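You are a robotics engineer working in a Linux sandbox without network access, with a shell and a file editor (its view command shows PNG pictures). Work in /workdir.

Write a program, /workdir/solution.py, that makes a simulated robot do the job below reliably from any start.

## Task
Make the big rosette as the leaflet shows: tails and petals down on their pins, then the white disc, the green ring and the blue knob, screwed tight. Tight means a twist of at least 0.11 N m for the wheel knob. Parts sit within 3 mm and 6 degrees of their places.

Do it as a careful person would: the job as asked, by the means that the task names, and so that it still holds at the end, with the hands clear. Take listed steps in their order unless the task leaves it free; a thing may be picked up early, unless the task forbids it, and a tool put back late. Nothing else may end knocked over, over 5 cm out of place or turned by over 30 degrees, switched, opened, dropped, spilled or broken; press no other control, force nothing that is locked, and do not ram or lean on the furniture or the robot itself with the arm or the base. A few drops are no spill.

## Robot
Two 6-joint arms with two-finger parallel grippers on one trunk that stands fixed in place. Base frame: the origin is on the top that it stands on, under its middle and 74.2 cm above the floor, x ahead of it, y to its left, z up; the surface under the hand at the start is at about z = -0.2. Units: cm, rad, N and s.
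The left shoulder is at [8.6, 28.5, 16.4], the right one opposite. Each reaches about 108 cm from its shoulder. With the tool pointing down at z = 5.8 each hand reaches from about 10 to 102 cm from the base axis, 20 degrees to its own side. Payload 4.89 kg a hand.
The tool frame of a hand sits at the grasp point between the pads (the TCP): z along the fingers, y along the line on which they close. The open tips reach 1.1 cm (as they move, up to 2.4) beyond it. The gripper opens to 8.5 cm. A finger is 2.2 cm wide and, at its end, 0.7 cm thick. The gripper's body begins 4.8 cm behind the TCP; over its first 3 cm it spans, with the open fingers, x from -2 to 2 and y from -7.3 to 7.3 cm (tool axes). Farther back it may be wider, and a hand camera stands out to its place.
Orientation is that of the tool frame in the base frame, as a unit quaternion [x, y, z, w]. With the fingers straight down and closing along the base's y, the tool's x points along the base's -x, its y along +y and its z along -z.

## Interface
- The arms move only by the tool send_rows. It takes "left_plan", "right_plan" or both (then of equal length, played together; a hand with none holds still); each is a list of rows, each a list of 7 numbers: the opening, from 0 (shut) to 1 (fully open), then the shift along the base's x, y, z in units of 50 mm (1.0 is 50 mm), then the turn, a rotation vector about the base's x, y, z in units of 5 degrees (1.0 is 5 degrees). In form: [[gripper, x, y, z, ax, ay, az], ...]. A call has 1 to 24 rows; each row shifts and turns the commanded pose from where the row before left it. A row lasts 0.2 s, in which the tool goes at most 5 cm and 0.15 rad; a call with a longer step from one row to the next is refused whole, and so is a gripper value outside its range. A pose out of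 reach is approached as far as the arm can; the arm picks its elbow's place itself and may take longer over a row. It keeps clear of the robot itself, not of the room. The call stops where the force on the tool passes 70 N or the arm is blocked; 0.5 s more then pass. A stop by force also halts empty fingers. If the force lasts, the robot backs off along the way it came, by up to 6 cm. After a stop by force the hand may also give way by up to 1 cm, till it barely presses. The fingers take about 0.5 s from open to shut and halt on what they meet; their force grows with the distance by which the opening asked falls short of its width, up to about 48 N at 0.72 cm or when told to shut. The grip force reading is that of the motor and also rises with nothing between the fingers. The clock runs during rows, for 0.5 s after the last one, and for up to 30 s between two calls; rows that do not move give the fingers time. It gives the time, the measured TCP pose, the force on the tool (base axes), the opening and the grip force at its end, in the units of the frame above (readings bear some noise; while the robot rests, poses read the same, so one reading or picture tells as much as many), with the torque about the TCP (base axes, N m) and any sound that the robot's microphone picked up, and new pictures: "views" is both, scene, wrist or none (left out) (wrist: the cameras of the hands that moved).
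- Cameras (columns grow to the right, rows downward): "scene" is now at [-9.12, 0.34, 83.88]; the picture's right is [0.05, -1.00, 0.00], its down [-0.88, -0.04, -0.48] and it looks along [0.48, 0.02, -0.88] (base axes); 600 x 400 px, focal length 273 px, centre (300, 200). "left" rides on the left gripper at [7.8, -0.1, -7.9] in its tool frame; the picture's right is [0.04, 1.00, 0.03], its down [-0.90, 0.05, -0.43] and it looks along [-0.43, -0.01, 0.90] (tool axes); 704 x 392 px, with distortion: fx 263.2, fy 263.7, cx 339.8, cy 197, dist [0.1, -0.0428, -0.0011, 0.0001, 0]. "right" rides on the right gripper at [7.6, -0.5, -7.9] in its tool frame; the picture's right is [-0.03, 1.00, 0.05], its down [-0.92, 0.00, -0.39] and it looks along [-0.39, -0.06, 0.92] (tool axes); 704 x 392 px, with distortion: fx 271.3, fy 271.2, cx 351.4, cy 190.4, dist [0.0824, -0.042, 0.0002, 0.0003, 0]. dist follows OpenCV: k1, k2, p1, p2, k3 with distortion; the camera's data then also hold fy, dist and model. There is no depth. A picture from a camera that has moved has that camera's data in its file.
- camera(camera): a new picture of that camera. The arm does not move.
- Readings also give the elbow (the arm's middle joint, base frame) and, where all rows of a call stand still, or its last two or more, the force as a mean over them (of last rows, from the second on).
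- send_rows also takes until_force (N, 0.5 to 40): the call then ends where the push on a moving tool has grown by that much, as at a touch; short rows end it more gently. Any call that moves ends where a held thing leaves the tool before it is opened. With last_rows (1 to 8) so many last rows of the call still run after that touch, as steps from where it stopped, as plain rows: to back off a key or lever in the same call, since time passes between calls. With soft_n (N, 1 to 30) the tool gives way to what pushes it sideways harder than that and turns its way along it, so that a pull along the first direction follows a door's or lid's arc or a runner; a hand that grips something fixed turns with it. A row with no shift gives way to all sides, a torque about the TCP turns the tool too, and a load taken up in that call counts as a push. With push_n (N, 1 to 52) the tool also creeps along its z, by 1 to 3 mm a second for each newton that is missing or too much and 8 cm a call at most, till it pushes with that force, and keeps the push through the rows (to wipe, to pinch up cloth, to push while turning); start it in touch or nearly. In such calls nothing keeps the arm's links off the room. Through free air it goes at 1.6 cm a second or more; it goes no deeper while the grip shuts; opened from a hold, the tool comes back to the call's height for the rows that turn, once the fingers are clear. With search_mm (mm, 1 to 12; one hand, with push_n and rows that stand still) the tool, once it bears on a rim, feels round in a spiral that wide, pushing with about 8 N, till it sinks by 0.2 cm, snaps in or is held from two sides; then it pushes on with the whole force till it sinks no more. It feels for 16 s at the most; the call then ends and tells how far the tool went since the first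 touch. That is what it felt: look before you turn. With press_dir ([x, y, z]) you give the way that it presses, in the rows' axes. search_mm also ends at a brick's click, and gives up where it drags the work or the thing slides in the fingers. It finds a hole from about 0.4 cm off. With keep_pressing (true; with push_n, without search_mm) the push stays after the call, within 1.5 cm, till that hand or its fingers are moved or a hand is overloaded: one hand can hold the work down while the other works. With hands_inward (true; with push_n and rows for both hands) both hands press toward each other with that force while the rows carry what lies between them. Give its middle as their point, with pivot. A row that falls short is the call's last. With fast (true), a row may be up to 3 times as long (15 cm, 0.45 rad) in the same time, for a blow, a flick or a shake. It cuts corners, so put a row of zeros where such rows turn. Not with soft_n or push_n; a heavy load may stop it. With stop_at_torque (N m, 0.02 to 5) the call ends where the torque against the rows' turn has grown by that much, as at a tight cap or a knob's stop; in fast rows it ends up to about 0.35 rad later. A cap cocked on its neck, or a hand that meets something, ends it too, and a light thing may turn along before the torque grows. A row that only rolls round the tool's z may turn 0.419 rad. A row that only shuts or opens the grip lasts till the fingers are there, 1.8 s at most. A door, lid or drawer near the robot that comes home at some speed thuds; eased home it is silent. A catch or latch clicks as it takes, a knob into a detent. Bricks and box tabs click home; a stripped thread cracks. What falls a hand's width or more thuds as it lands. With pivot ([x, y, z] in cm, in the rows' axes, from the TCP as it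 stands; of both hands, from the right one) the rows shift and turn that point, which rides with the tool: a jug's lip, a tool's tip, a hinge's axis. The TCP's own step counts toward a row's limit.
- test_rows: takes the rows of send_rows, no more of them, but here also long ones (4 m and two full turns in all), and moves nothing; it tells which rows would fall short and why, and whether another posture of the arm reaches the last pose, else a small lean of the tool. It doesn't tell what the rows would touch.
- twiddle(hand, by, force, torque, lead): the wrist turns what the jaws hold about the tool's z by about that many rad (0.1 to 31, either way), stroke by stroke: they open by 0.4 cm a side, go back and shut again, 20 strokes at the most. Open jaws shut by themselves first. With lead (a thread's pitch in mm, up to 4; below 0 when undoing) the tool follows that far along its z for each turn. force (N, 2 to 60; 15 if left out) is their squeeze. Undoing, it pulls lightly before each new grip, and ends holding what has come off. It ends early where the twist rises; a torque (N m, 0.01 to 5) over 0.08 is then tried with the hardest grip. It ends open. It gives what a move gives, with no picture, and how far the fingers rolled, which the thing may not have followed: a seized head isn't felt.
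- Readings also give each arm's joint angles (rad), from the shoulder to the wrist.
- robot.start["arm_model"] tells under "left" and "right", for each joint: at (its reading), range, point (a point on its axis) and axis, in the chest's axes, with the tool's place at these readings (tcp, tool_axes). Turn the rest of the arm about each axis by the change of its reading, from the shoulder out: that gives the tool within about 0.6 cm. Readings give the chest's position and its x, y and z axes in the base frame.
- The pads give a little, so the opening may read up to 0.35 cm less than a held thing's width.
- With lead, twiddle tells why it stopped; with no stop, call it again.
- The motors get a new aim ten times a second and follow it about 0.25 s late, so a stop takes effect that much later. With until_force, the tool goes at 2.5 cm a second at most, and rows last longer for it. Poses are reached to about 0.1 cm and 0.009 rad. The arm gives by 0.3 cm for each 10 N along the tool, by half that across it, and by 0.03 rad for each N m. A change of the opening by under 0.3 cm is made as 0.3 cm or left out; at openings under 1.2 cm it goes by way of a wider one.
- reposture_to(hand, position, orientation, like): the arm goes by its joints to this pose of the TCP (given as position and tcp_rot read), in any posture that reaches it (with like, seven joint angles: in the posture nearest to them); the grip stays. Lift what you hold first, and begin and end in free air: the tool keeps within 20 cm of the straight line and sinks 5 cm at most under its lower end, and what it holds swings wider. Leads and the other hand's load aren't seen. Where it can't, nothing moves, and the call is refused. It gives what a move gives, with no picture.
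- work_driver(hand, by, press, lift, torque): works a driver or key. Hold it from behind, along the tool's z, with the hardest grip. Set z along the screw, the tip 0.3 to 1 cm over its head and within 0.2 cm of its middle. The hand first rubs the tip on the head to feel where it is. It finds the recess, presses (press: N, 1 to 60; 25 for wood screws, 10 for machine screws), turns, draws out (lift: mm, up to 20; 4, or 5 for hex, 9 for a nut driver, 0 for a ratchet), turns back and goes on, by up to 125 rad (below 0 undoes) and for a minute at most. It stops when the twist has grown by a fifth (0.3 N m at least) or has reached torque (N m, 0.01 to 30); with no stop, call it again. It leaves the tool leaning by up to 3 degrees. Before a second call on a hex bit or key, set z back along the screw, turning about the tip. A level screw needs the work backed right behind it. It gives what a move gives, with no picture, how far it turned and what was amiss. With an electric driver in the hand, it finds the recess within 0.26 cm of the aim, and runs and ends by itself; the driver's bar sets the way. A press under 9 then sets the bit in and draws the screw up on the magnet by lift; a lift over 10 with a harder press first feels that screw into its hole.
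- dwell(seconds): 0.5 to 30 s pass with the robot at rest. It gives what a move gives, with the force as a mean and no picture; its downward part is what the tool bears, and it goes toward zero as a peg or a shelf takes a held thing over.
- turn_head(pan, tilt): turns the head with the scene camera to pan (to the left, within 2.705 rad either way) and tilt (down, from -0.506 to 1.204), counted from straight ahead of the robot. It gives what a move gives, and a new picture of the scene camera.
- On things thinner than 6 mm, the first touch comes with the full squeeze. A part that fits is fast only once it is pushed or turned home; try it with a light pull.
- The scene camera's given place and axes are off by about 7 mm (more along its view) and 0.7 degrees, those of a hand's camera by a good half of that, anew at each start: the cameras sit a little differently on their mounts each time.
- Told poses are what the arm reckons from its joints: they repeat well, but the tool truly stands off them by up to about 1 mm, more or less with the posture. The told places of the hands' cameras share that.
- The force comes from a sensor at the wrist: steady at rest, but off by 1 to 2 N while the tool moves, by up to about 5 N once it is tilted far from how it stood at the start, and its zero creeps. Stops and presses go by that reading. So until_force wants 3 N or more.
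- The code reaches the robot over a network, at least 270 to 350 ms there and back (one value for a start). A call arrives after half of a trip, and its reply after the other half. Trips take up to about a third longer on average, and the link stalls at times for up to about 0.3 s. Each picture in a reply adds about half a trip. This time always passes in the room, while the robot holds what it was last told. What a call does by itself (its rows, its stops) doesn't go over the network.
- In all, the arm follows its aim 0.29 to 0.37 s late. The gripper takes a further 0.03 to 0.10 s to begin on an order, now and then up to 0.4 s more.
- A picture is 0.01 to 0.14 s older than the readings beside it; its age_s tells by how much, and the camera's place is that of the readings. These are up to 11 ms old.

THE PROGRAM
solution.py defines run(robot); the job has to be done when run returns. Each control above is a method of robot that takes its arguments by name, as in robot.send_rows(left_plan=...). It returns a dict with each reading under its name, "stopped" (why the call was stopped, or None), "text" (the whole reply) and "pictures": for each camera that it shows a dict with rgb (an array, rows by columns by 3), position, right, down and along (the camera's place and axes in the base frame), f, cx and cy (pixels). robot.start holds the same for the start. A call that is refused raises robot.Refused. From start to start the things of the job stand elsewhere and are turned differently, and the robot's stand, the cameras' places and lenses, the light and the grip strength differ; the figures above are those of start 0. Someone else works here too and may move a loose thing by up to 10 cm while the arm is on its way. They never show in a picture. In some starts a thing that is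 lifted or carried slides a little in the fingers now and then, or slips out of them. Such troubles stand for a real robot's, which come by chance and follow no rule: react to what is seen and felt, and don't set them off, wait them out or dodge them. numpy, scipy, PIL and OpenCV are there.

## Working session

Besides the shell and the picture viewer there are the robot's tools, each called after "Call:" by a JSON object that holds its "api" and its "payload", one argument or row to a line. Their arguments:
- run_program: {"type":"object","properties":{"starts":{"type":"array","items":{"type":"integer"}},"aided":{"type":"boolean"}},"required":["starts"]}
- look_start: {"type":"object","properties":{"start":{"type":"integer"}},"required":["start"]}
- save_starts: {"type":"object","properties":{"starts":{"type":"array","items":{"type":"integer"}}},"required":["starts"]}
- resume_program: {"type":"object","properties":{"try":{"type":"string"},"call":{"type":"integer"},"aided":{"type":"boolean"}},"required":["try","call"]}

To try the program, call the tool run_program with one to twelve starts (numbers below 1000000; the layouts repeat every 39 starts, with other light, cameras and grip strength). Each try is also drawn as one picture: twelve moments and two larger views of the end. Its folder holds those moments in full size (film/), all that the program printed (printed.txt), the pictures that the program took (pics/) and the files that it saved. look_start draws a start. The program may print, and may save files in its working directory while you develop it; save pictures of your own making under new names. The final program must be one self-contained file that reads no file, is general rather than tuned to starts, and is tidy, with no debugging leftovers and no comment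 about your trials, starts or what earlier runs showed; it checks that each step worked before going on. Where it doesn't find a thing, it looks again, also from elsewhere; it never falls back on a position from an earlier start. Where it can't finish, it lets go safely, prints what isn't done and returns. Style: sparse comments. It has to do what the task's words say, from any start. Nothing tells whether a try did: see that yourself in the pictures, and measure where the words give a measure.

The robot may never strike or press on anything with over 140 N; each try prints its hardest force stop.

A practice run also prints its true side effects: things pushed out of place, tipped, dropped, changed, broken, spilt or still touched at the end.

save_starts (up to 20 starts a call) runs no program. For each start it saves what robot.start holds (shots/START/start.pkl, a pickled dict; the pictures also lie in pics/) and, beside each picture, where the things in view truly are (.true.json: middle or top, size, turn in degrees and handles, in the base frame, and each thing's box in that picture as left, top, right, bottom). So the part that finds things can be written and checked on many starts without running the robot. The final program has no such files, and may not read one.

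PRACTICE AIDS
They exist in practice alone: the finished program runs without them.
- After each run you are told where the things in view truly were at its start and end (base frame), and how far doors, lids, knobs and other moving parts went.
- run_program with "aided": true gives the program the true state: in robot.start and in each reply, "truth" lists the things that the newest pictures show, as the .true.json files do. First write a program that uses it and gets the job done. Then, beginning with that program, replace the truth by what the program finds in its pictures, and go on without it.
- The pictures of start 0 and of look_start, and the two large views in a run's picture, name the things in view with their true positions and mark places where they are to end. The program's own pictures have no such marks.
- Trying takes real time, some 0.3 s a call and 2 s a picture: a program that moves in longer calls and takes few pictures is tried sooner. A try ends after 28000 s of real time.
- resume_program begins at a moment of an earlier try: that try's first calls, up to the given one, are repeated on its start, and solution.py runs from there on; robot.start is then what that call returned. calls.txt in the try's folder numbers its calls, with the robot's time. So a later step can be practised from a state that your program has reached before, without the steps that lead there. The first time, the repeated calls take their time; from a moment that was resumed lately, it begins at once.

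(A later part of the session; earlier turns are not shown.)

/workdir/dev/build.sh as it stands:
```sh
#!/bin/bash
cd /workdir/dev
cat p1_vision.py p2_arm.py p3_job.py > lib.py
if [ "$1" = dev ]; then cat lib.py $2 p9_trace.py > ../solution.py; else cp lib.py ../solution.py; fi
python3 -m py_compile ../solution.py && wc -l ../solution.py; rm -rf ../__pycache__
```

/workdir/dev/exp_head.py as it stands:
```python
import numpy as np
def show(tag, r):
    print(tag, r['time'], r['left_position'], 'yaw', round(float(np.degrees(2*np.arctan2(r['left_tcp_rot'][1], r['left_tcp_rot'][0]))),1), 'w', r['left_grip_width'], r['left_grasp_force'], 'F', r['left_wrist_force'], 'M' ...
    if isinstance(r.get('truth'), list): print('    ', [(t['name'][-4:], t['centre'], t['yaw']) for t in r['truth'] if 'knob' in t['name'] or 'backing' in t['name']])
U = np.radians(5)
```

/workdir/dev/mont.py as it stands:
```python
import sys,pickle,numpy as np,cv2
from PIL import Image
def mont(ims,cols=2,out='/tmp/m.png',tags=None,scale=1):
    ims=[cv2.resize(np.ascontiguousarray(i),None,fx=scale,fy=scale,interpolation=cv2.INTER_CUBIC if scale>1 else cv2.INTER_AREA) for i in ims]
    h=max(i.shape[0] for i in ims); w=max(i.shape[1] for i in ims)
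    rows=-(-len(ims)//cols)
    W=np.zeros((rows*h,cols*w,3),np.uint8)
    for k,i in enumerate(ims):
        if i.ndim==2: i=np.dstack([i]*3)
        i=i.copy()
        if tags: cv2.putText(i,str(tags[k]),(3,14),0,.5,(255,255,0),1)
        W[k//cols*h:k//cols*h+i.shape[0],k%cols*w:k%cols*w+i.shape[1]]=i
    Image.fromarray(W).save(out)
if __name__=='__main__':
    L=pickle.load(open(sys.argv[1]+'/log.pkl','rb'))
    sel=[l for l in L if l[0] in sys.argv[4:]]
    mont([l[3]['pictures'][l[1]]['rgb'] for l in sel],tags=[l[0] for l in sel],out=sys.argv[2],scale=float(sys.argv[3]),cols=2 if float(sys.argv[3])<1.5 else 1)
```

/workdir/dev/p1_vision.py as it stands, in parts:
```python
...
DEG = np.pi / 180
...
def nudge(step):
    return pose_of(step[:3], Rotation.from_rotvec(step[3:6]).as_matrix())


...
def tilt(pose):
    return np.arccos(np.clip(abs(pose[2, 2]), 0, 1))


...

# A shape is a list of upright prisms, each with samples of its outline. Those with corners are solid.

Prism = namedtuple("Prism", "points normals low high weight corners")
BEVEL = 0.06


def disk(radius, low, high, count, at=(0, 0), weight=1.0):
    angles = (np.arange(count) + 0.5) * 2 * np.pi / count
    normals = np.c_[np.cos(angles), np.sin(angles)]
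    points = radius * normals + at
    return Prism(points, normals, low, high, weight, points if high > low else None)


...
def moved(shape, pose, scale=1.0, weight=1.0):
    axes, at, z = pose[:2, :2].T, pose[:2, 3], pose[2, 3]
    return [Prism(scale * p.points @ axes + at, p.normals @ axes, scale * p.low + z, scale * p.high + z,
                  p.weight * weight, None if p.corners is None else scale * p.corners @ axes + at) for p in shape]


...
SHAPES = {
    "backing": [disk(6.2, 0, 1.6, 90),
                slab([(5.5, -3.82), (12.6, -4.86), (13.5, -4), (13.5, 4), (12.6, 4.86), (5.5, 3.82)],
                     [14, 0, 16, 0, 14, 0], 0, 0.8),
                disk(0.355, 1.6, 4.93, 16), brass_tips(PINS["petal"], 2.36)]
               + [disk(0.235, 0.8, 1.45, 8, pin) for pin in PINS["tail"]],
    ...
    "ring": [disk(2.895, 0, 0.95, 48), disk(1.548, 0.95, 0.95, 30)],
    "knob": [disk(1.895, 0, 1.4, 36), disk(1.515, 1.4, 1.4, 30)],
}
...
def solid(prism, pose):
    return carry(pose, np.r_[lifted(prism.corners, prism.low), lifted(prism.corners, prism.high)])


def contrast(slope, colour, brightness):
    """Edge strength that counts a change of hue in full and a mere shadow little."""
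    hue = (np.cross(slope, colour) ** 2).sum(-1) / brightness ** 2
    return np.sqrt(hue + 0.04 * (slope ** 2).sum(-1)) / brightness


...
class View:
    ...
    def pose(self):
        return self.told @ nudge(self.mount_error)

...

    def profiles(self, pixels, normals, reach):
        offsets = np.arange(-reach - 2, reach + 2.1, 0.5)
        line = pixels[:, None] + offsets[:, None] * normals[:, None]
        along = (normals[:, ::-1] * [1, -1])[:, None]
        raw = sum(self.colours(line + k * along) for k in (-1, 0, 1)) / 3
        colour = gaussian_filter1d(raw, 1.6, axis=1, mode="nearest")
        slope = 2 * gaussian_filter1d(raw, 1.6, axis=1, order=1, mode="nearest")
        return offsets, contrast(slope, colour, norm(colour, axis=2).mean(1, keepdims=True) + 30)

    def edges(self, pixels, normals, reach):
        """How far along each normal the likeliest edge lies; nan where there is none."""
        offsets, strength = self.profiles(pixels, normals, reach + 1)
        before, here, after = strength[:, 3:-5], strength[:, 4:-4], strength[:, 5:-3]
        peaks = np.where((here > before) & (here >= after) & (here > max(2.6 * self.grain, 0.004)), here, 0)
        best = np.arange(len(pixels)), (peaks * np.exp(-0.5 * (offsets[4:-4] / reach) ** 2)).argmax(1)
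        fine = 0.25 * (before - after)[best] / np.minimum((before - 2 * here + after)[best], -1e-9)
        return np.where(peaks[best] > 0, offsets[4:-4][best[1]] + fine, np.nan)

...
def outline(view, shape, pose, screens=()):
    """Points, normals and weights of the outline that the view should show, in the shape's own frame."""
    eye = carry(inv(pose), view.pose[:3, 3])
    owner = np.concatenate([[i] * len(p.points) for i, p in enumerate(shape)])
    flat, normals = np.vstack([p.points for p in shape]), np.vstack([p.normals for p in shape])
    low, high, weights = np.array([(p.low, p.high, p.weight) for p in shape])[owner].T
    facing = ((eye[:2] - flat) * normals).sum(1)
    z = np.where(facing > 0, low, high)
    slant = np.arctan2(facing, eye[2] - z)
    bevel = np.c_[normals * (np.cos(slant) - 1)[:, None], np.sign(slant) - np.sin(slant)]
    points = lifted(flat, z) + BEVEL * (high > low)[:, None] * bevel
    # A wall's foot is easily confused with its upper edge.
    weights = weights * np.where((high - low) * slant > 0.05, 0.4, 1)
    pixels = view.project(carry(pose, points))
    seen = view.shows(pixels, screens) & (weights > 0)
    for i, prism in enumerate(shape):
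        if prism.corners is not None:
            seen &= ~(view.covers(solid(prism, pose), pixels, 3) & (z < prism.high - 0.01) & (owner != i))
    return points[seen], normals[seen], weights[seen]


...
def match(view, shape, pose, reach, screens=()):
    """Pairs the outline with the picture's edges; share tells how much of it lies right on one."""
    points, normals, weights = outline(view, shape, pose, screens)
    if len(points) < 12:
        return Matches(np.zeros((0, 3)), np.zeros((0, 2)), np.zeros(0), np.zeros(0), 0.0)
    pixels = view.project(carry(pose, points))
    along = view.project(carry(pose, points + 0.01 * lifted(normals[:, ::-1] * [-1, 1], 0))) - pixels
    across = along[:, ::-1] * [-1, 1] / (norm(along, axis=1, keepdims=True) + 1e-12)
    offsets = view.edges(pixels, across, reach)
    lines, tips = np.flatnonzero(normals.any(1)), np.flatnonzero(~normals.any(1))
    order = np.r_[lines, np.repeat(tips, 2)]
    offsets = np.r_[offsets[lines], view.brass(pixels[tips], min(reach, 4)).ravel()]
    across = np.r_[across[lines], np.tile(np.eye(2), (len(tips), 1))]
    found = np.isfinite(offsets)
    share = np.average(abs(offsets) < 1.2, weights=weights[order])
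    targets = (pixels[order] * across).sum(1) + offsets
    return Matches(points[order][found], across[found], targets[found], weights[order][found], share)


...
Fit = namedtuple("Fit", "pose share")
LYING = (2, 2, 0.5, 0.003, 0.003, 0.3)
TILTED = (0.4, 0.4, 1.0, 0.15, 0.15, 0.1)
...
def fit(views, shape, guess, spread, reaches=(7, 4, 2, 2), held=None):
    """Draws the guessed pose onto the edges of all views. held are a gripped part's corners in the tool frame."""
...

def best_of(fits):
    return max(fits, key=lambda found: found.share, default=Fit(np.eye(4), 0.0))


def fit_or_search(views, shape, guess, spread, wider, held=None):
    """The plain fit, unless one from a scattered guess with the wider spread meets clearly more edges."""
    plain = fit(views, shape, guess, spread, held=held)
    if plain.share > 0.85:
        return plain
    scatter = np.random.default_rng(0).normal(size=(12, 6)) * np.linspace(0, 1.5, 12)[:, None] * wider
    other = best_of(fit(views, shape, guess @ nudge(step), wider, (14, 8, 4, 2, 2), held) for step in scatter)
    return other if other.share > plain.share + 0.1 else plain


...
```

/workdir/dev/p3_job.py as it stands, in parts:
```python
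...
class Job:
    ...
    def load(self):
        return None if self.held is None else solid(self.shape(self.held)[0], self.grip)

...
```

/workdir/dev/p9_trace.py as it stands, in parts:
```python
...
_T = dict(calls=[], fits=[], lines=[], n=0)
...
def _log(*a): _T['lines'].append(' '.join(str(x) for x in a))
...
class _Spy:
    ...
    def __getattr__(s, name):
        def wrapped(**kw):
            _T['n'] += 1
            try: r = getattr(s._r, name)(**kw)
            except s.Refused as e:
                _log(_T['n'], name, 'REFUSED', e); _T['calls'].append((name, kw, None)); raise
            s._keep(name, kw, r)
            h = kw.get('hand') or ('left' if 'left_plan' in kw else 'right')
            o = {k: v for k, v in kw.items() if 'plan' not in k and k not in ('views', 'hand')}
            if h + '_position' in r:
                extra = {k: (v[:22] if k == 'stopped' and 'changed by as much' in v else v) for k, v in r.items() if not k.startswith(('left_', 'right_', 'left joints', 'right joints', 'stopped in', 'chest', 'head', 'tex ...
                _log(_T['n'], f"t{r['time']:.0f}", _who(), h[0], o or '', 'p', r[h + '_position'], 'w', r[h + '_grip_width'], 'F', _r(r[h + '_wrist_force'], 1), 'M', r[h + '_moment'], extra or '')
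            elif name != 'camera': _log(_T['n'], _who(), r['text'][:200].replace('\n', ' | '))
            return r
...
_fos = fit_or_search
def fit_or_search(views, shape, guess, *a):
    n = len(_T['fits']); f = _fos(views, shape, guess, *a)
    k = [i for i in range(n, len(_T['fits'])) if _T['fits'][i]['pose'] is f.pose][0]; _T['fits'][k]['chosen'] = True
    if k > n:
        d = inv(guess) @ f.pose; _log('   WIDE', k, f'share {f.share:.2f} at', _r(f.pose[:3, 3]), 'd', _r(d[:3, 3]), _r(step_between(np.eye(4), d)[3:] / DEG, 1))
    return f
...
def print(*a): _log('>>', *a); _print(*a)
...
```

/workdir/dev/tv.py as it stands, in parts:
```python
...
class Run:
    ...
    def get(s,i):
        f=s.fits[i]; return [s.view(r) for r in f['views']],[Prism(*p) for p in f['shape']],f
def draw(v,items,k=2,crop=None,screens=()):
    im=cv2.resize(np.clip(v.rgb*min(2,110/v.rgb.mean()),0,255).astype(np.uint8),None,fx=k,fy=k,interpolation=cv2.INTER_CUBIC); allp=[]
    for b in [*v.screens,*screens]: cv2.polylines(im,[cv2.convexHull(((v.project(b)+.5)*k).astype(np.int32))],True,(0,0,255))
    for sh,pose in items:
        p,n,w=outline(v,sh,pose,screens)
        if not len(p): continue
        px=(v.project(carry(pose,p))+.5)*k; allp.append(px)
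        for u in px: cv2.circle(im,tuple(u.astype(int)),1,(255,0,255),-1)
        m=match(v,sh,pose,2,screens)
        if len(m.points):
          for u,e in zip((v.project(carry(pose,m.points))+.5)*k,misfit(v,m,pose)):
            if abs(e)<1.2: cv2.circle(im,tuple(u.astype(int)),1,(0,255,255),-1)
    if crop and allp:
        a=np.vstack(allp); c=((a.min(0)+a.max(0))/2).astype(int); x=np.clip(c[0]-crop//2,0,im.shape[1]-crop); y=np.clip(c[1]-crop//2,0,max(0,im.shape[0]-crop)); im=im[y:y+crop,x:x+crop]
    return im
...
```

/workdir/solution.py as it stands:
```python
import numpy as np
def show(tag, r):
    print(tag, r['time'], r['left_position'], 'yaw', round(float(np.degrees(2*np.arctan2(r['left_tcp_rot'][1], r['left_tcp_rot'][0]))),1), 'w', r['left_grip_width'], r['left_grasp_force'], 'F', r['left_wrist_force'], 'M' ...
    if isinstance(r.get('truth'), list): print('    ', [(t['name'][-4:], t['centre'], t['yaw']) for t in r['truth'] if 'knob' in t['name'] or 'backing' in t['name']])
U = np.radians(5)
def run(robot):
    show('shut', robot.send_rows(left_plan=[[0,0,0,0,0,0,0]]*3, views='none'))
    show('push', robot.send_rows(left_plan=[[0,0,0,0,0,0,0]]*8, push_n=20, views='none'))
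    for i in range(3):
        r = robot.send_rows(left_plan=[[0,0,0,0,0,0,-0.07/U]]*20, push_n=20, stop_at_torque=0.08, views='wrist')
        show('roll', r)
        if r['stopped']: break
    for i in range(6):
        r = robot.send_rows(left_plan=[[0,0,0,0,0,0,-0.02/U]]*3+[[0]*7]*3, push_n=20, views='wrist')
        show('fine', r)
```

```bash
cd /workdir && head -8 runs/012_start19/printed.txt | cut -c1-200; cat dev/exp_head.py - > solution.py <<'EOF'
def run(robot):
    robot.send_rows(left_plan=[[0.6,0,0,0,0,0,0.3/U]]*9, views='none')
    show('shut', robot.send_rows(left_plan=[[0,0,0,0,0,0,0]]*3, views='none'))
    show('push', robot.send_rows(left_plan=[[0,0,0,0,0,0,0]]*8, push_n=25, views='none'))
    for i in range(4):
        r = robot.send_rows(left_plan=[[0,0,0,0,0,0,-0.8]]*20, push_n=25, stop_at_torque=0.08, views='wrist')
        show('roll', r)
        if r['stopped']: break
    for i in range(6):
        r = robot.send_rows(left_plan=[[0,0,0,0,0,0,-0.3]]*3+[[0]*7]*3, push_n=25, views='wrist')
        show('fine', r)
EOF
```

```text
shut 778.5 [38.03, 2.55, 5.98] yaw 90.6 w 3.48 60.6 F [0.8, 0.9, -0.9] M [-0.12, 0.13, 0.01] {"left joints allow a turn about the tool's z of": '[2.094, -4.014]'}
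     [('king', [37.8, 5.9, 1.5], -177.0), ('knob', [38.0, 2.5, 3.6], -8.0)]
push 781.0 [38.05, 2.53, 5.98] yaw 90.6 w 3.48 60.8 F [-3.6, 4.3, 19.8] M [-0.03, 0.26, 0.02] {"left joints allow a turn about the tool's z of": '[2.094, -4.014]'}
     [('king', [37.8, 5.9, 1.5], -177.0), ('knob', [38.0, 2.5, 3.6], -8.0)]
roll 786.1 [38.12, 2.46, 5.97] yaw 10.2 w 3.48 60.4 F [-0.1, 1.1, 18.1] M [0.02, 0.21, 0.02] {"left joints allow a turn about the tool's z of": '[0.698, -5.411]'}
     [('king', [37.9, 5.9, 1.5], -177.0), ('knob', [38.0, 2.5, 3.6], -89.0)]
roll 789.5 [38.12, 2.41, 5.94] yaw -31.3 w 3.48 61.2 F [-1.3, 5.7, 21.4] M [-0.21, 0.24, 0.02] {'left hand out of reach, approached as far as the arm can': 'row 11 (row 11: joint 6 at its end (1 is at
     [('king', [37.9, 5.9, 1.5], -177.0), ('knob', [38.0, 2.5, 3.6], -131.0)]
```

Call:
{"api": "resume_program", "payload": {
  "try": "010_start19",
  "call": 267,
  "aided": true
}}

```text
start 19: the program ran to its end; ended at 814 s after 12 calls; force stops 0; side effects: rosette knob is still touched; picture: runs/013_start19/film.png
truly, at the start (base frame, cm): rosette backing middle [37.7, 10.0, 1.5], turned -175.0 degrees; rosette petal middle [33.6, -20.9, 0.6], turned -82.0 degrees; rosette petal middle [34.6, -30.6, 0.6], turned -78.0 degrees; rosette petal middle [40.9, -17.3, 0.6], turned 124.0 degrees; rosette petal middle [42.6, -29.0, 0.6], turned -78.0 degrees; rosette petal middle [49.2, -19.7, 0.6], turned 45.0 degrees; rosette petal middle [51.5, -28.4, 0.6], turned 74.0 degrees; rosette tail middle [29.8, 45.6, 0.7], turned 175.0 degrees; rosette tail middle [29.3, 39.9, 0.7], turned 175.0 degrees; rosette tail middle [28.8, 34.3, 0.7], turned 175.0 degrees; rosette disc middle [43.7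, 38.1, 0.4], turned 43.0 degrees; rosette ring middle [43.2, 27.6, 0.1], turned -137.0 degrees; wheel knob middle [26.3, 25.1, 0.3], turned 167.0 degrees; petal tray middle [41.6, -23.9, -0.2], turned -78.0 degrees; big rosette leaflet middle [64.0, 8.7, 12.4], turned -88.0 degrees; rosette parts tray middle [35.2, 35.5, -0.1], turned -95.0 degrees
truly, at the end (base frame, cm): rosette backing middle [38.1, 5.8, 1.5], turned -177.0 degrees; rosette petal middle [38.0, 7.3, 1.0], turned 93.0 degrees; rosette petal middle [33.9, 4.7, 1.0], turned 151.0 degrees; rosette petal middle [42.6, 0.1, 1.0], turned -29.0 degrees; rosette petal middle [34.0, -0.2, 1.0], turned -150.0 degrees; rosette petal middle [38.4, -2.6, 1.0], turned -90.0 degrees; rosette petal middle [42.4, 5.0, 1.0], turned 33.0 degrees; rosette tail middle [41.3, 13.4, 0.3], turned 79.0 degrees; rosette tail middle [37.7, 13.7, 0.3], turned 92.0 degrees; rosette tail middle [34.0, 13.0, 0.3], turned 106.0 degrees; rosette disc middle [38.2, 2.4, 2.1], turned -73.0 degrees; rosette ring middle [38.1, 2.4, 2.4], turned 119.0 degrees; wheel knob middle [38.2, 2.4, 3.5], turned 125.0 degrees; white t-shirt middle [43.5, -48.0, 2.3], its own corners (two of the hem, then the upper outer ends) [[35.6, -48.7, -0.7], [42.8, -47.6, -0.7], [48.8, -57.6, -0.8], [37.8, -40.4, -0.8]], the middle of its top edge [52.0, -50.0, -0.4], 20% lying open; big rosette leaflet middle [64.0, 8.7, 12.4], turned -88.0 degrees; petal tray middle [41.6, -23.9, -0.2], turned -78.0 degrees
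 5.97] yaw 245.3 w 3.48 60.7 F [-5.0, 4.4, 25.0] M [0.14, 0.32, -0.04] {"left joints allow a turn about the tool's z of": '[4.712, -1.222]'}
     [('king', [37.9, 5.9, 1.5], -177.0), ('knob', [38.1, 2.5, 3.6], -8.0)]
roll 789.4 [38.17, 2.47, 5.9] yaw 165.2 w 3.53 61.2 F [-1.7, 2.2, 24.2] M [0.0, 0.19, 0.02] {"left joints allow a turn about the tool's z of": '[3.316, -2.618]'}
     [('king', [37.9, 5.9, 1.5], -177.0), ('knob', [38.1, 2.5, 3.6], -88.0)]
roll 794.7 [38.17, 2.4, 5.83] yaw 85.4 w 3.53 60.8 F [-2.0, 3.1, 23.6] M [-0.16, 0.3, 0.02] {"left joints allow a turn about the tool's z of": '[1.92, -4.014]'}
     [('king', [37.9, 5.9, 1.5], -177.0), ('knob', [38.1, 2.5, 3.6], -167.0)]
roll 799.0 [38.16, 2.39, 5.81] yaw 43.9 w 3.53 60.3 F [0.5, 0.9, 0.1] M [-0.16, 0.1, -0.05] {'stopped': 'stopped in row 11 (left hand): the torque grew by the amount asked; the commanded pose is now the measured one', "left joints allow a turn about the tool's z of": '[1.222, -4.712]'}
     [('king', [37.9, 5.9, 1.5], -176.0), ('knob', [38.1, 2.5, 3.6], 151.0)]
fine 801.4 [38.18, 2.37, 5.8] yaw 39.8 w 3.53 61.1 F [-5.0, 5.1, 24.7] M [-0.01, 0.24, 0.06] {"left joints allow a turn about the tool's z of": '[1.222, -4.887]'}
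     [('king', [38.0, 5.8, 1.5], -177.0), ('knob', [38.2, 2.4, 3.5], 147.0)]
fine 803.8 [38.21, 2.35, 5.8] yaw 35.4 w 3.53 60.9 F [-5.0, 5.6, 25.1] M [-0.07, 0.2, 0.07] {"left joints allow a turn about the tool's z of": '[1.047, -4.887]'}
     [('king', [38.0, 5.8, 1.5], -177.0), ('knob', [38.2, 2.4, 3.5], 143.0)]
fine 806.2 [38.21, 2.34, 5.77] yaw 31.0 w 3.53 61.0 F [-2.2, 3.2, 26.3] M [-0.01, 0.27, 0.09] {"left joints allow a turn about the tool's z of": '[1.047, -4.887]'}
     [('king', [38.0, 5.8, 1.5], -177.0), ('knob', [38.2, 2.4, 3.5], 138.0)]
fine 808.5 [38.22, 2.34, 5.76] yaw 26.2 w 3.53 60.8 F [-2.3, 2.3, 24.4] M [0.06, 0.22, 0.11] {"left joints allow a turn about the tool's z of": '[0.873, -5.061]'}
     [('king', [38.0, 5.8, 1.5], -177.0), ('knob', [38.2, 2.4, 3.5], 134.0)]
fine 810.9 [38.23, 2.33, 5.75] yaw 21.9 w 3.53 60.5 F [-2.1, 3.0, 23.4] M [-0.03, 0.23, 0.14] {"left joints allow a turn about the tool's z of": '[0.873, -5.061]'}
     [('king', [38.0, 5.8, 1.5], -177.0), ('knob', [38.2, 2.4, 3.5], 129.0)]
fine 813.3 [38.24, 2.32, 5.73] yaw 17.5 w 3.53 60.9 F [-2.7, 2.7, 23.6] M [0.02, 0.16, 0.17] {"left joints allow a turn about the tool's z of": '[0.698, -5.236]'}
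     [('king', [38.1, 5.8, 1.5], -177.0), ('knob', [38.2, 2.4, 3.5], 125.0)]
```

```bash
cd /workdir && sed -i "s/'stopped in'))/'stopped in', 'left joints'))/" dev/exp_head.py && tail -1 runs/013_start19/calls.txt; cat dev/exp_head.py - > solution.py <<'EOF'
def run(robot):
    for push in (25, 25, 25, 25, 40, 40, 40, 40, 50, 50):
        r = robot.send_rows(left_plan=[[0,0,0,0,0,0,-0.3]]*9+[[0]*7]*4, push_n=push, views='none')
        show('fine', r)
EOF
```

```text
279 813.3 s send_rows
```

Call:
{"api": "resume_program", "payload": {
  "try": "013_start19",
  "call": 279,
  "aided": true
}}

```text
start 19: the program ran to its end; ended at 834 s after 10 calls; force stops 0; side effects: rosette knob is still touched; picture: runs/014_start19/film.png
truly, at the start (base frame, cm): rosette backing middle [37.7, 10.0, 1.5], turned -175.0 degrees; rosette petal middle [33.6, -20.9, 0.6], turned -82.0 degrees; rosette petal middle [34.6, -30.6, 0.6], turned -78.0 degrees; rosette petal middle [40.9, -17.3, 0.6], turned 124.0 degrees; rosette petal middle [42.6, -29.0, 0.6], turned -78.0 degrees; rosette petal middle [49.2, -19.7, 0.6], turned 45.0 degrees; rosette petal middle [51.5, -28.4, 0.6], turned 74.0 degrees; rosette tail middle [29.8, 45.6, 0.7], turned 175.0 degrees; rosette tail middle [29.3, 39.9, 0.7], turned 175.0 degrees; rosette tail middle [28.8, 34.3, 0.7], turned 175.0 degrees; rosette disc middle [43.7, 38.1, 0.4], turned 43.0 degrees; rosette ring middle [43.2, 27.6, 0.1], turned -137.0 degrees; wheel knob middle [26.3, 25.1, 0.3], turned 167.0 degrees; petal tray middle [41.6, -23.9, -0.2], turned -78.0 degrees; big rosette leaflet middle [64.0, 8.7, 12.4], turned -88.0 degrees; rosette parts tray middle [35.2, 35.5, -0.1], turned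 -95.0 degrees
truly, at the end (base frame, cm): rosette backing middle [38.0, 5.1, 1.5], turned -180.0 degrees; rosette petal middle [38.1, 6.6, 1.0], turned 89.0 degrees; rosette petal middle [33.8, 4.3, 1.0], turned 148.0 degrees; rosette petal middle [42.3, -0.8, 1.0], turned -32.0 degrees; rosette petal middle [33.7, -0.7, 1.0], turned -153.0 degrees; rosette petal middle [37.9, -3.2, 1.0], turned -93.0 degrees; rosette petal middle [42.3, 4.2, 1.0], turned 30.0 degrees; rosette tail middle [41.7, 12.6, 0.3], turned 76.0 degrees; rosette tail middle [38.0, 13.1, 0.3], turned 89.0 degrees; rosette tail middle [34.3, 12.6, 0.3], turned 103.0 degrees; rosette disc middle [38.0, 1.7, 2.1], turned -77.0 degrees; rosette ring middle [37.9, 1.8, 2.4], turned 115.0 degrees; wheel knob middle [38.0, 1.7, 3.5], turned 77.0 degrees; white t-shirt middle [43.5, -48.0, 2.3], its own corners (two of the hem, then the upper outer ends) [[35.6, -48.7, -0.7], [42.8, -47.6, -0.7], [48.8, -57.6, -0.8], [37.8, -40.4, -0.8]], the middle of its top edge [52.0, -50.0, -0.4], 20% lying open; big rosette leaflet middle [64.0, 8.7, 12.4], turned -88.0 degrees; petal tray middle [41.6, -23.9, -0.2], turned -78.0 degrees
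, 0.16] {}
     [('king', [38.1, 5.7, 1.5], -177.0), ('knob', [38.3, 2.4, 3.5], 99.0)]
fine 824.4 [38.31, 2.3, 5.67] yaw -23.0 w 3.53 60.8 F [-2.4, 2.9, 23.6] M [-0.12, 0.11, 0.23] {}
     [('king', [38.2, 5.7, 1.5], -178.0), ('knob', [38.3, 2.3, 3.5], 86.0)]
fine 826.7 [38.32, 2.26, 5.64] yaw -30.9 w 3.53 60.5 F [0.0, 5.2, 26.5] M [-0.21, 0.2, 0.28] {'left hand out of reach, approached as far as the arm can': 'row 6 (row 6: joint 6 at its end (1 is at the shoulder); short by 0.0 cm and 0.0 rad)'}
     [('king', [38.2, 5.7, 1.5], -179.0), ('knob', [38.3, 2.3, 3.5], 79.0)]
fine 827.8 [38.32, 2.23, 5.64] yaw -31.1 w 3.53 61.0 F [2.1, 6.8, 25.8] M [-0.24, 0.11, 0.2] {'left hand out of reach, approached as far as the arm can': 'row 1 (row 1: joint 6 at its end (1 is at the shoulder); short by 0.0 cm and 0.017 rad)'}
     [('king', [38.3, 5.6, 1.5], -179.0), ('knob', [38.3, 2.2, 3.5], 78.0)]
fine 829.0 [38.28, 2.09, 5.62] yaw -31.5 w 3.53 61.1 F [5.6, 7.7, 28.2] M [0.03, 0.07, 0.01] {'left hand out of reach, approached as far as the arm can': 'row 1 (row 1: joint 6 at its end (1 is at the shoulder); short by 0.0 cm and 0.017 rad)'}
     [('king', [38.2, 5.5, 1.5], -179.0), ('knob', [38.3, 2.1, 3.5], 78.0)]
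fine 830.2 [38.16, 1.95, 5.62] yaw -32.0 w 3.53 61.1 F [6.0, 8.3, 28.3] M [-0.01, 0.05, 0.02] {'left hand out of reach, approached as far as the arm can': 'row 1 (row 1: joint 6 at its end (1 is at the shoulder); short by 0.0 cm and 0.017 rad)'}
     [('king', [38.2, 5.4, 1.5], -179.0), ('knob', [38.2, 2.0, 3.5], 78.0)]
fine 831.4 [38.12, 1.87, 5.62] yaw -32.0 w 3.53 60.5 F [5.9, 8.0, 28.3] M [0.0, 0.05, 0.01] {'left hand out of reach, approached as far as the arm can': 'row 1 (row 1: joint 6 at its end (1 is at the shoulder); short by 0.0 cm and 0.017 rad)'}
     [('king', [38.1, 5.3, 1.5], -180.0), ('knob', [38.1, 1.9, 3.5], 78.0)]
fine 832.6 [38.05, 1.79, 5.6] yaw -32.0 w 3.53 60.8 F [6.1, 8.8, 30.7] M [0.1, 0.02, -0.01] {'left hand out of reach, approached as far as the arm can': 'row 1 (row 1: joint 6 at its end (1 is at the shoulder); short by 0.0 cm and 0.017 rad)'}
     [('king', [38.0, 5.2, 1.5], -180.0), ('knob', [38.1, 1.8, 3.5], 78.0)]
fine 833.8 [37.97, 1.7, 5.6] yaw -32.3 w 3.53 61.0 F [5.9, 9.7, 32.8] M [0.15, 0.0, 0.1] {'left hand out of reach, approached as far as the arm can': 'row 1 (row 1: joint 6 at its end (1 is at the shoulder); short by 0.0 cm and 0.017 rad)'}
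     [('king', [38.0, 5.2, 1.5], -180.0), ('knob', [38.0, 1.8, 3.5], 77.0)]
```

```bash
cd /workdir && head -6 runs/014_start19/printed.txt | cut -c1-200; python3 - <<'EOF'
import json,glob,numpy as np
for s in range(20):
    for f in sorted(glob.glob(f'/workdir/shots/{s}/pics/*scene*.true.json')):
        T=json.load(open(f)); T=T if isinstance(T,list) else T.get('things',T)
        print(s,[(t['centre'][:2],t['yaw']) for t in T if 'backing' in t['name']],[t['centre'] for t in T if 'knob' in t['name']])
EOF
```

```text
fine 817.0 [38.26, 2.33, 5.72] yaw 4.1 w 3.53 60.6 F [-2.9, 2.7, 24.3] M [0.03, 0.12, 0.17] {}
     [('king', [38.1, 5.8, 1.5], -177.0), ('knob', [38.3, 2.4, 3.5], 112.0)]
fine 820.6 [38.3, 2.31, 5.69] yaw -9.5 w 3.53 60.8 F [-3.2, 3.0, 26.4] M [-0.06, 0.09, 0.16] {}
     [('king', [38.1, 5.7, 1.5], -177.0), ('knob', [38.3, 2.4, 3.5], 99.0)]
fine 824.4 [38.31, 2.3, 5.67] yaw -23.0 w 3.53 60.8 F [-2.4, 2.9, 23.6] M [-0.12, 0.11, 0.23] {}
     [('king', [38.2, 5.7, 1.5], -178.0), ('knob', [38.3, 2.3, 3.5], 86.0)]
0 [([31.2, 3.7], 30.0)] [[29.2, 25.5, 1.0]]
1 [([27.7, 2.9], -57.0)] [[28.3, 22.2, 0.5]]
2 [([47.7, 7.9], -177.0)] [[34.5, 30.7, 0.5]]
3 [([30.5, 10.7], -84.0)] [[13.9, 23.2, -0.2]]
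4 [([41.3, 7.7], -12.0)] [[25.1, 30.5, 0.7]]
5 [([34.8, 8.0], -79.0)] [[28.0, 32.9, 0.9]]
6 [([30.2, 17.6], 110.0)] []
7 [([32.2, 7.6], -33.0)] [[26.8, 26.7, 0.3]]
8 [([34.7, 4.3], 81.0)] [[18.0, 22.1, -0.2]]
9 [([35.6, 9.2], 110.0)] [[22.9, 24.1, 0.7]]
10 [([38.3, 16.8], -84.0)] [[23.0, 35.9, 0.2]]
11 [([35.3, 7.7], -31.0)] [[23.7, 23.6, 0.6]]
12 [([29.1, -2.0], -19.0)] [[24.0, 22.4, 0.2]]
13 [([35.4, 5.5], 39.0)] [[22.2, 24.9, 0.4]]
14 [([31.4, 15.2], -104.0)] [[25.3, 35.5, 0.2]]
15 [([36.8, 4.0], -7.0)] [[35.1, 23.4, 0.4]]
16 [([31.8, 3.4], 26.0)] [[29.9, 18.8, 0.7]]
17 [([38.1, 8.6], -99.0)] [[35.4, 28.9, 0.4]]
18 [([33.2, 5.0], 87.0)] [[24.8, 27.2, 0.4]]
19 [([37.7, 10.0], -175.0)] [[26.3, 25.1, 0.3]]
```

View /workdir/runs/013_start19/film.png

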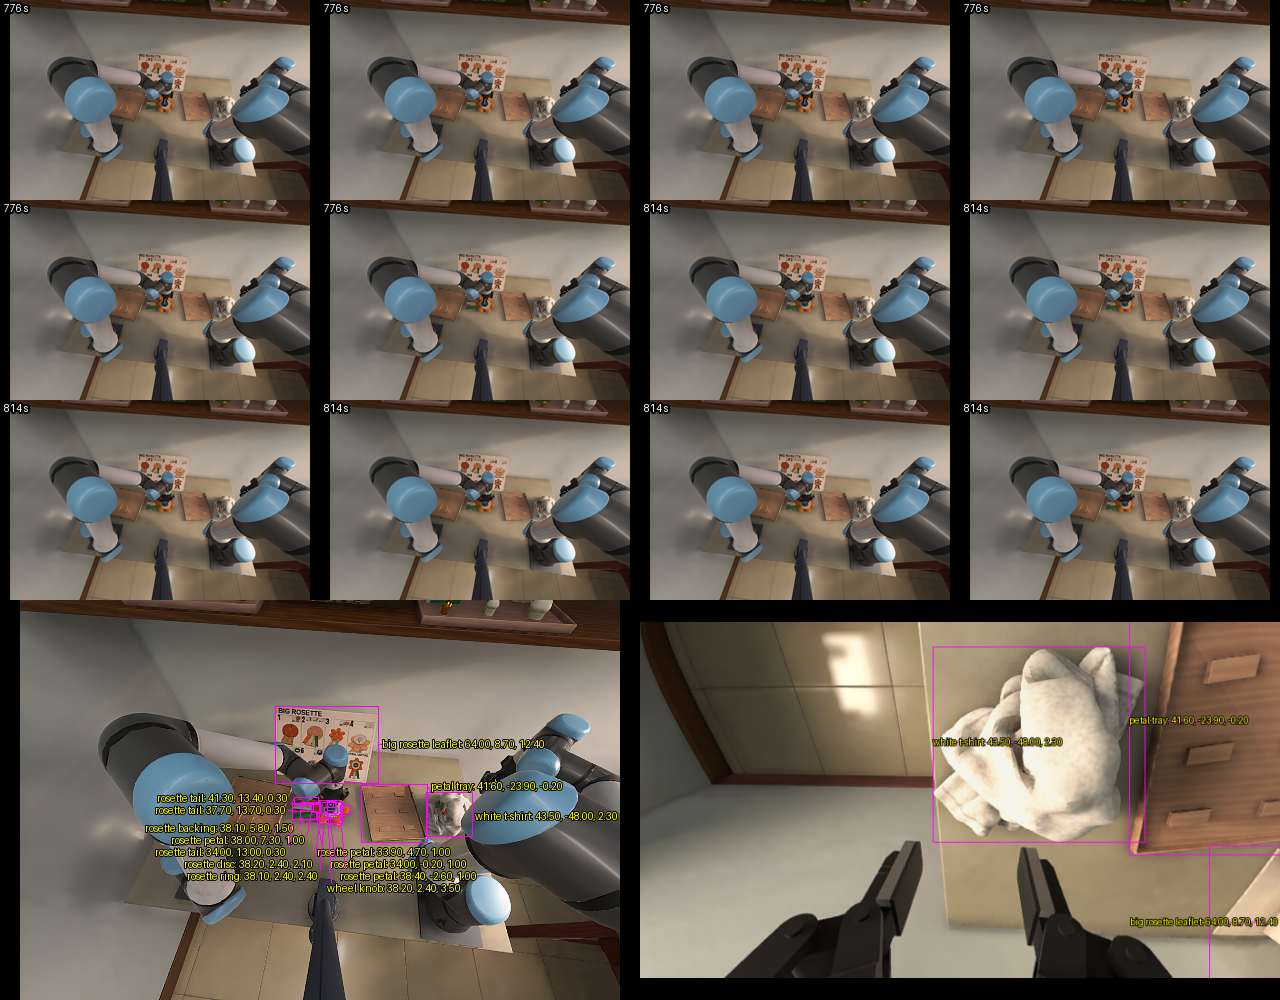

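```bash
cd /workdir && cat dev/exp_head.py - > solution.py <<'EOF'
def run(robot):
    robot.send_rows(left_plan=[[0]*7]*6, push_n=2, views='none')
    robot.send_rows(left_plan=[[0.6,0,0,0,0,0,0]]*2+[[0.6,0,0,0,0,0,0.3/U]]*14, views='none')
    r = robot.send_rows(left_plan=[[0,0,0,0,0,0,0]]*3, views='none')
    out = [r]
    out.append(robot.send_rows(left_plan=[[0]*7]*8, push_n=30, views='none'))
    for push in [30]*10:
        r = robot.send_rows(left_plan=[[0,0,0,0,0,0,-0.4]]*6+[[0]*7]*3, push_n=push, views='none')
        out.append(r)
    for r in out:
        T = {t['name'][-4:]: t for t in r['truth']}
        print(r['left_position'], r['left_wrist_force'], r['left_moment'][2], round(r['left_joint angles'][5],2), T['king']['yaw'], T['knob']['yaw'], T['ring']['yaw'], [v for k, v in r.items() if 'sound' in k or 'hear' in k])
EOF
```

```text
(no output)
```

Call:
{"api": "resume_program", "payload": {
  "try": "013_start19",
  "call": 279,
  "aided": true
}}

```text
start 19: the program ran to its end; ended at 853 s after 14 calls; force stops 0; side effects: rosette green is still touched; rosette knob is still touched; picture: runs/015_start19/film.png
truly, at the start (base frame, cm): rosette backing middle [37.7, 10.0, 1.5], turned -175.0 degrees; rosette petal middle [33.6, -20.9, 0.6], turned -82.0 degrees; rosette petal middle [34.6, -30.6, 0.6], turned -78.0 degrees; rosette petal middle [40.9, -17.3, 0.6], turned 124.0 degrees; rosette petal middle [42.6, -29.0, 0.6], turned -78.0 degrees; rosette petal middle [49.2, -19.7, 0.6], turned 45.0 degrees; rosette petal middle [51.5, -28.4, 0.6], turned 74.0 degrees; rosette tail middle [29.8, 45.6, 0.7], turned 175.0 degrees; rosette tail middle [29.3, 39.9, 0.7], turned 175.0 degrees; rosette tail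 middle [28.8, 34.3, 0.7], turned 175.0 degrees; rosette disc middle [43.7, 38.1, 0.4], turned 43.0 degrees; rosette ring middle [43.2, 27.6, 0.1], turned -137.0 degrees; wheel knob middle [26.3, 25.1, 0.3], turned 167.0 degrees; petal tray middle [41.6, -23.9, -0.2], turned -78.0 degrees; big rosette leaflet middle [64.0, 8.7, 12.4], turned -88.0 degrees; rosette parts tray middle [35.2, 35.5, -0.1], turned -95.0 degrees
truly, at the end (base frame, cm): rosette backing middle [41.1, 4.4, 1.5], turned 131.0 degrees; rosette petal middle [42.3, 5.3, 1.0], turned 39.0 degrees; rosette petal middle [37.7, 7.1, 1.0], turned 98.0 degrees; rosette petal middle [39.3, -2.7, 1.0], turned -82.0 degrees; rosette petal middle [33.9, 3.9, 1.0], turned 157.0 degrees; rosette petal middle [34.6, -0.9, 1.0], turned -143.0 degrees; rosette petal middle [43.1, 0.5, 1.0], turned -20.0 degrees; rosette tail middle [49.1, 6.5, 0.3], turned 27.0 degrees; rosette tail middle [47.1, 9.6, 0.3], turned 40.0 degrees; rosette tail middle [44.3, 12.0, 0.3], turned 54.0 degrees; rosette disc middle [38.5, 2.2, 2.1], turned -129.0 degrees; rosette ring middle [38.5, 2.3, 2.4], turned 63.0 degrees; wheel knob middle [38.5, 2.2, 3.5], turned 22.0 degrees; white t-shirt middle [43.5, -48.0, 2.3], its own corners (two of the hem, then the upper outer ends) [[35.6, -48.7, -0.7], [42.8, -47.6, -0.7], [48.8, -57.6, -0.8], [37.8, -40.4, -0.8]], the middle of its top edge [52.0, -50.0, -0.4], 20% lying open; big rosette leaflet middle [64.0, 8.7, 12.4], turned -88.0 degrees; petal tray middle [41.6, -23.9, -0.2], turned -78.0 degrees
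[38.19, 2.42, 5.58] [0.7, 0.7, -1.0] 0.01 1.58 -177.0 125.0 118.0 []
[38.21, 2.4, 5.57] [-5.6, 5.8, 29.8] 0.02 1.58 -177.0 125.0 119.0 []
[38.25, 2.39, 5.55] [-5.3, 2.7, 29.6] 0.14 1.57 -177.0 114.0 118.0 []
[38.23, 2.34, 5.34] [-2.9, 4.0, 31.0] 0.02 1.57 -177.0 105.0 118.0 []
[38.25, 2.32, 5.15] [-2.1, 3.2, 29.3] 0.23 1.57 -178.0 98.0 117.0 []
[38.28, 2.31, 5.15] [-2.9, 3.6, 31.4] 0.31 1.58 -178.0 88.0 117.0 []
[38.28, 2.24, 5.14] [-2.9, 0.3, 31.6] 0.39 1.57 -180.0 80.0 114.0 []
[38.35, 2.27, 5.15] [1.2, -0.5, 28.4] 0.42 1.57 175.0 69.0 109.0 []
[38.36, 2.18, 5.15] [0.0, 0.1, 30.6] 0.48 1.57 164.0 57.0 97.0 []
[38.37, 2.19, 5.15] [0.3, 0.3, 31.3] 0.46 1.57 153.0 45.0 86.0 []
[38.4, 2.21, 5.15] [-0.6, 0.4, 30.8] 0.44 1.57 142.0 34.0 74.0 []
[38.41, 2.27, 5.14] [-0.9, 0.4, 31.6] 0.45 1.57 131.0 22.0 63.0 []
```

```bash
cd /workdir && grep -h "GAP.*knob" runs/009_start11/trace.txt; python3 - <<'EOF'
import re
p='/workdir/dev/p1_vision.py'; s=open(p).read()
def rep(a,b):
    global s
    assert s.count(a)==1,(s.count(a),a); s=s.replace(a,b)
rep('''# A shape is a list of upright prisms, each with samples of its outline. Those with corners are solid.

Prism = namedtuple("Prism", "points normals low high weight corners")''','''# A shape is a list of upright prisms, each with samples of its outline. Those with corners are solid.
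# blue_side is -1 where an outline is bluer inside, 1 where it is bluer outside, and 0 where it may be either.

Prism = namedtuple("Prism", "points normals low high weight corners blue_side", defaults=[0])''')
rep('''def disk(radius, low, high, count, at=(0, 0), weight=1.0):''','''def disk(radius, low, high, count, at=(0, 0), blue_side=0):''')
rep('''return Prism(points, normals, low, high, weight, points if high > low else None)''','''return Prism(points, normals, low, high, 1.0, points if high > low else None, blue_side)''')
rep('''                  p.weight * weight, None if p.corners is None else scale * p.corners @ axes + at) for p in shape]''',
'''                  p.weight * weight, None if p.corners is None else scale * p.corners @ axes + at, p.blue_side)
            for p in shape]''')
rep('''[disk(1.895, 0, 1.4, 36), disk(1.515, 1.4, 1.4, 30)]''','''[disk(1.895, 0, 1.4, 36, blue_side=-1), disk(1.515, 1.4, 1.4, 30, blue_side=1)]''')
rep('''    def profiles(self, pixels, normals, reach):
''','''    def profiles(self, pixels, normals, reach):
        """Offsets along the normals, the edge strength there, and how the colour turns toward blue."""
''')
rep('''        return offsets, contrast(slope, colour, norm(colour, axis=2).mean(1, keepdims=True) + 30)

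    def edges(self, pixels, normals, reach):''','''        strength = contrast(slope, colour, norm(colour, axis=2).mean(1, keepdims=True) + 30)
        return offsets, strength, slope / (colour + 15) @ [-1, -1, 2]

    def edges(self, pixels, normals, reach, blue_sides):''')
rep('''        offsets, strength = self.profiles(pixels, normals, reach + 1)
''','''        offsets, strength, bluing = self.profiles(pixels, normals, reach + 1)
''')
rep('''        best = np.arange(len(pixels)), (peaks''','''        peaks *= bluing[:, 4:-4] * blue_sides[:, None] >= 0
        best = np.arange(len(pixels)), (peaks''')
rep('''"""Points, normals and weights of the outline that the view should show, in the shape's own frame."""''','''"""Points, normals, weights and blue sides of the outline that the view should show, in the shape's frame."""''')
rep('''    low, high, weights = np.array([(p.low, p.high, p.weight) for p in shape])[owner].T''','''    low, high, weights, blue_sides = np.array([(p.low, p.high, p.weight, p.blue_side) for p in shape])[owner].T''')
rep('''    return points[seen], normals[seen], weights[seen]''','''    return points[seen], normals[seen], weights[seen], blue_sides[seen]''')
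rep('''    points, normals, weights = outline(view, shape, pose, screens)''','''    points, normals, weights, blue_sides = outline(view, shape, pose, screens)''')
rep('''view.edges(pixels, across, reach)''','''view.edges(pixels, across, reach, blue_sides)''')
rep('''def fit_or_search(views, shape, guess, spread, wider, held=None):''','''def fit_or_search(views, shape, guess, spread, wider, held=None, floor=-np.inf):''')
rep('''    plain = fit(views, shape, guess, spread, held=held)
''','''    plain = best_of([fit(views, shape, guess, spread, held=held)], floor)
''')
rep('''best_of(fit(views, shape, guess @ nudge(step), wider, (14, 8, 4, 2, 2), held) for step in scatter)''','''best_of([fit(views, shape, guess @ nudge(step), wider, (14, 8, 4, 2, 2), held) for step in scatter], floor)''')
rep('''def best_of(fits):
    return max(fits, key=lambda found: found.share, default=Fit(np.eye(4), 0.0))''','''def best_of(fits, floor=-np.inf):
    possible = (found for found in fits if found.pose[2, 3] > floor)
    return max(possible, key=lambda found: found.share, default=Fit(np.eye(4), 0.0))''')
open(p,'w').write(s)
p='/workdir/dev/tv.py'; s=open(p).read()
rep("p,n,w=outline","p,n,w,_=outline"); open(p,'w').write(s)
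p='/workdir/dev/p9_trace.py'; s=open(p).read()
rep('''def fit_or_search(views, shape, guess, *a):
    n = len(_T['fits']); f = _fos(views, shape, guess, *a)
''','''def fit_or_search(views, shape, guess, *a, **kw):
    n = len(_T['fits']); f = _fos(views, shape, guess, *a, **kw)
    if not f.share: _log('   NOFIT'); return f
''')
rep("'left joints', 'right joints'","'left joints', 'right joints', 'stops so'")
open(p,'w').write(s)
EOF
dev/build.sh dev; cat > dev/t10.py <<'EOF'
from tv import *
for name in ('009_start6','009_start11','009_start19'):
    R=Run(name)
    for i,f in enumerate(R.fits):
        if len(f['shape'])==2 and len(f['shape'][0][0])==36 and 'sight' not in f['who'] and not f['a']:
            vs,sh,f=R.get(i); size=sh[0].high/1.4; sh=moved(SHAPES['knob'],np.eye(4),size)
            wider=TILTED if f['spread']==LYING else (0.5, 0.1, 0.3, 0.04, 0.15, 0.08)
            p=fit(vs,sh,f['guess'],f['spread']); g=fit_or_search(vs,sh,f['guess'],f['spread'],wider,floor=-1.4)
            T=[t for t in vs[-1].truth or [] if 'knob' in t['name']]
            print(name,i,f['who'][-10:],f'old {f["share"]:.2f} plain {p.share:.2f}',p.pose[:3,3],f'{g.share:.2f}',g.pose[:3,3],f'{tilt(g.pose)/DEG:.0f}',[(t['centre'][:2],t['foot_top_z'][0]) for t in T])
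EOF
cd dev && python3 t10.py
```

```text
GAP Step(colour='blue', kind='knob', seat=0) 0.56
1110 ../solution.py
009_start6 596 find old 0.97 plain 0.97 [18.205 32.743 -0.574] 0.97 [18.205 32.743 -0.574] 0 [([18.2, 32.8], -0.6)]
009_start6 597 pick old 0.56 plain 0.97 [18.216 32.742 -0.567] 0.97 [18.216 32.742 -0.567] 0 [([18.2, 32.8], -0.6)]
009_start6 630 find old 0.44 plain 0.96 [18.201 32.765 -0.565] 0.96 [18.201 32.765 -0.565] 0 [([18.2, 32.8], -0.6)]
009_start6 643 pick old 0.74 plain 0.49 [18.586 32.866 -0.739] 0.64 [18.787 32.871 -0.951] 21 [([18.2, 32.8], -0.6)]
009_start6 656 check_grip old 0.69 plain 0.63 [18.648 32.921  5.638] 0.98 [18.322 32.885  5.71 ] 2 [([18.2, 32.9], 5.7)]
009_start6 690 find old 0.66 plain 0.97 [32.96  33.019 -0.108] 0.97 [32.96  33.019 -0.108] 0 [([32.9, 33.0], -0.2)]
009_start6 703 pick old 0.40 plain 0.33 [34.043 32.845 -4.651] 0.48 [32.979 33.183 -0.526] 10 [([32.9, 33.0], -0.2)]
009_start6 716 check_grip old 0.68 plain 0.68 [32.94  33.002  5.626] 1.00 [32.927 33.057  5.786] 2 [([32.9, 33.1], 5.7)]
009_start6 749 find old 0.72 plain 0.98 [40.535 34.506 -0.169] 0.98 [40.535 34.506 -0.169] 0 [([40.5, 34.5], -0.2)]
009_start6 762 pick old 0.50 plain 0.21 [40.624 34.489 -4.181] 0.33 [40.502 33.983 -0.665] 19 [([40.6, 34.4], -0.2)]
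009_start6 796 find old 0.69 plain 0.97 [40.608 34.383 -0.155] 0.97 [40.608 34.383 -0.155] 0 [([40.6, 34.4], -0.2)]
009_start6 809 pick old 0.36 plain 0.22 [40.931 33.95  -3.512] 0.34 [40.117 34.13  -1.243] 32 [([40.6, 34.4], -0.2)]
009_start6 842 find old 0.71 plain 0.98 [40.704 34.589 -0.137] 0.98 [40.704 34.589 -0.137] 0 [([40.7, 34.6], -0.2)]
009_start6 855 pick old 0.39 plain 0.26 [40.945 34.289 -3.889] 0.35 [40.841 33.432 -0.891] 41 [([40.7, 34.6], -0.2)]
009_start6 890 find old 0.68 plain 0.98 [41.262 34.562 -0.182] 0.98 [41.262 34.562 -0.182] 0 [([41.2, 34.6], -0.2)]
009_start6 903 pick old 0.38 plain 0.24 [42.473 34.835 -4.299] 0.00 [0. 0. 0.] 0 [([41.2, 34.6], -0.2)]
009_start11 613 find old 1.00 plain 1.00 [23.745 23.551 -0.14 ] 1.00 [23.745 23.551 -0.14 ] 0 [([23.7, 23.6], 0.0)]
009_start11 614 pick old 0.96 plain 0.96 [23.754 23.544 -0.091] 0.96 [23.754 23.544 -0.091] 0 [([23.7, 23.6], 0.0)]
009_start11 615 check_grip old 1.00 plain 1.00 [23.654 23.486  5.764] 1.00 [23.654 23.486  5.764] 0 [([23.7, 23.5], 5.9)]
009_start11 639 find old 1.00 plain 1.00 [25.486 15.088 -0.556] 1.00 [25.486 15.088 -0.556] 0 [([25.5, 15.1], -0.5)]
009_start11 640 pick old 1.00 plain 1.00 [25.475 15.082 -0.523] 1.00 [25.475 15.082 -0.523] 0 [([25.5, 15.1], -0.5)]
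009_start11 641 check_grip old 0.87 plain 0.87 [25.503 15.043  5.821] 0.87 [25.503 15.043  5.821] 0 [([25.5, 15.1], 5.8)]
009_start11 642 check_grip old 0.85 plain 0.83 [36.761  2.767  5.712] 0.98 [36.766  2.782  5.689] 1 [([36.7, 2.8], 5.8)]
009_start11 656 check_grip old 0.96 plain 0.96 [36.785  9.217  3.833] 0.96 [36.785  9.217  3.833] 0 [([36.8, 9.3], 3.9)]
009_start19 507 find old 0.66 plain 1.00 [26.305 25.101 -0.227] 1.00 [26.305 25.101 -0.227] 0 [([26.3, 25.1], -0.4)]
009_start19 540 find old 1.00 plain 1.00 [26.316 25.108 -0.203] 1.00 [26.316 25.108 -0.203] 0 [([26.3, 25.1], -0.4)]
009_start19 541 pick old 0.96 plain 0.96 [26.33  25.11  -0.274] 0.96 [26.33  25.11  -0.274] 0 [([26.3, 25.1], -0.4)]
009_start19 542 check_grip old 1.00 plain 1.00 [26.291 25.113  5.424] 1.00 [26.291 25.113  5.424] 0 [([26.3, 25.1], 5.3)]
009_start19 543 check_grip old 0.98 plain 0.98 [38.026 -4.3    5.468] 0.98 [38.026 -4.3    5.468] 0 [([38.0, -4.2], 5.4)]
009_start19 545 check_grip old 0.97 plain 0.97 [37.887  2.309  3.58 ] 0.97 [37.887  2.309  3.58 ] 0 [([37.9, 2.4], 3.5)]
```

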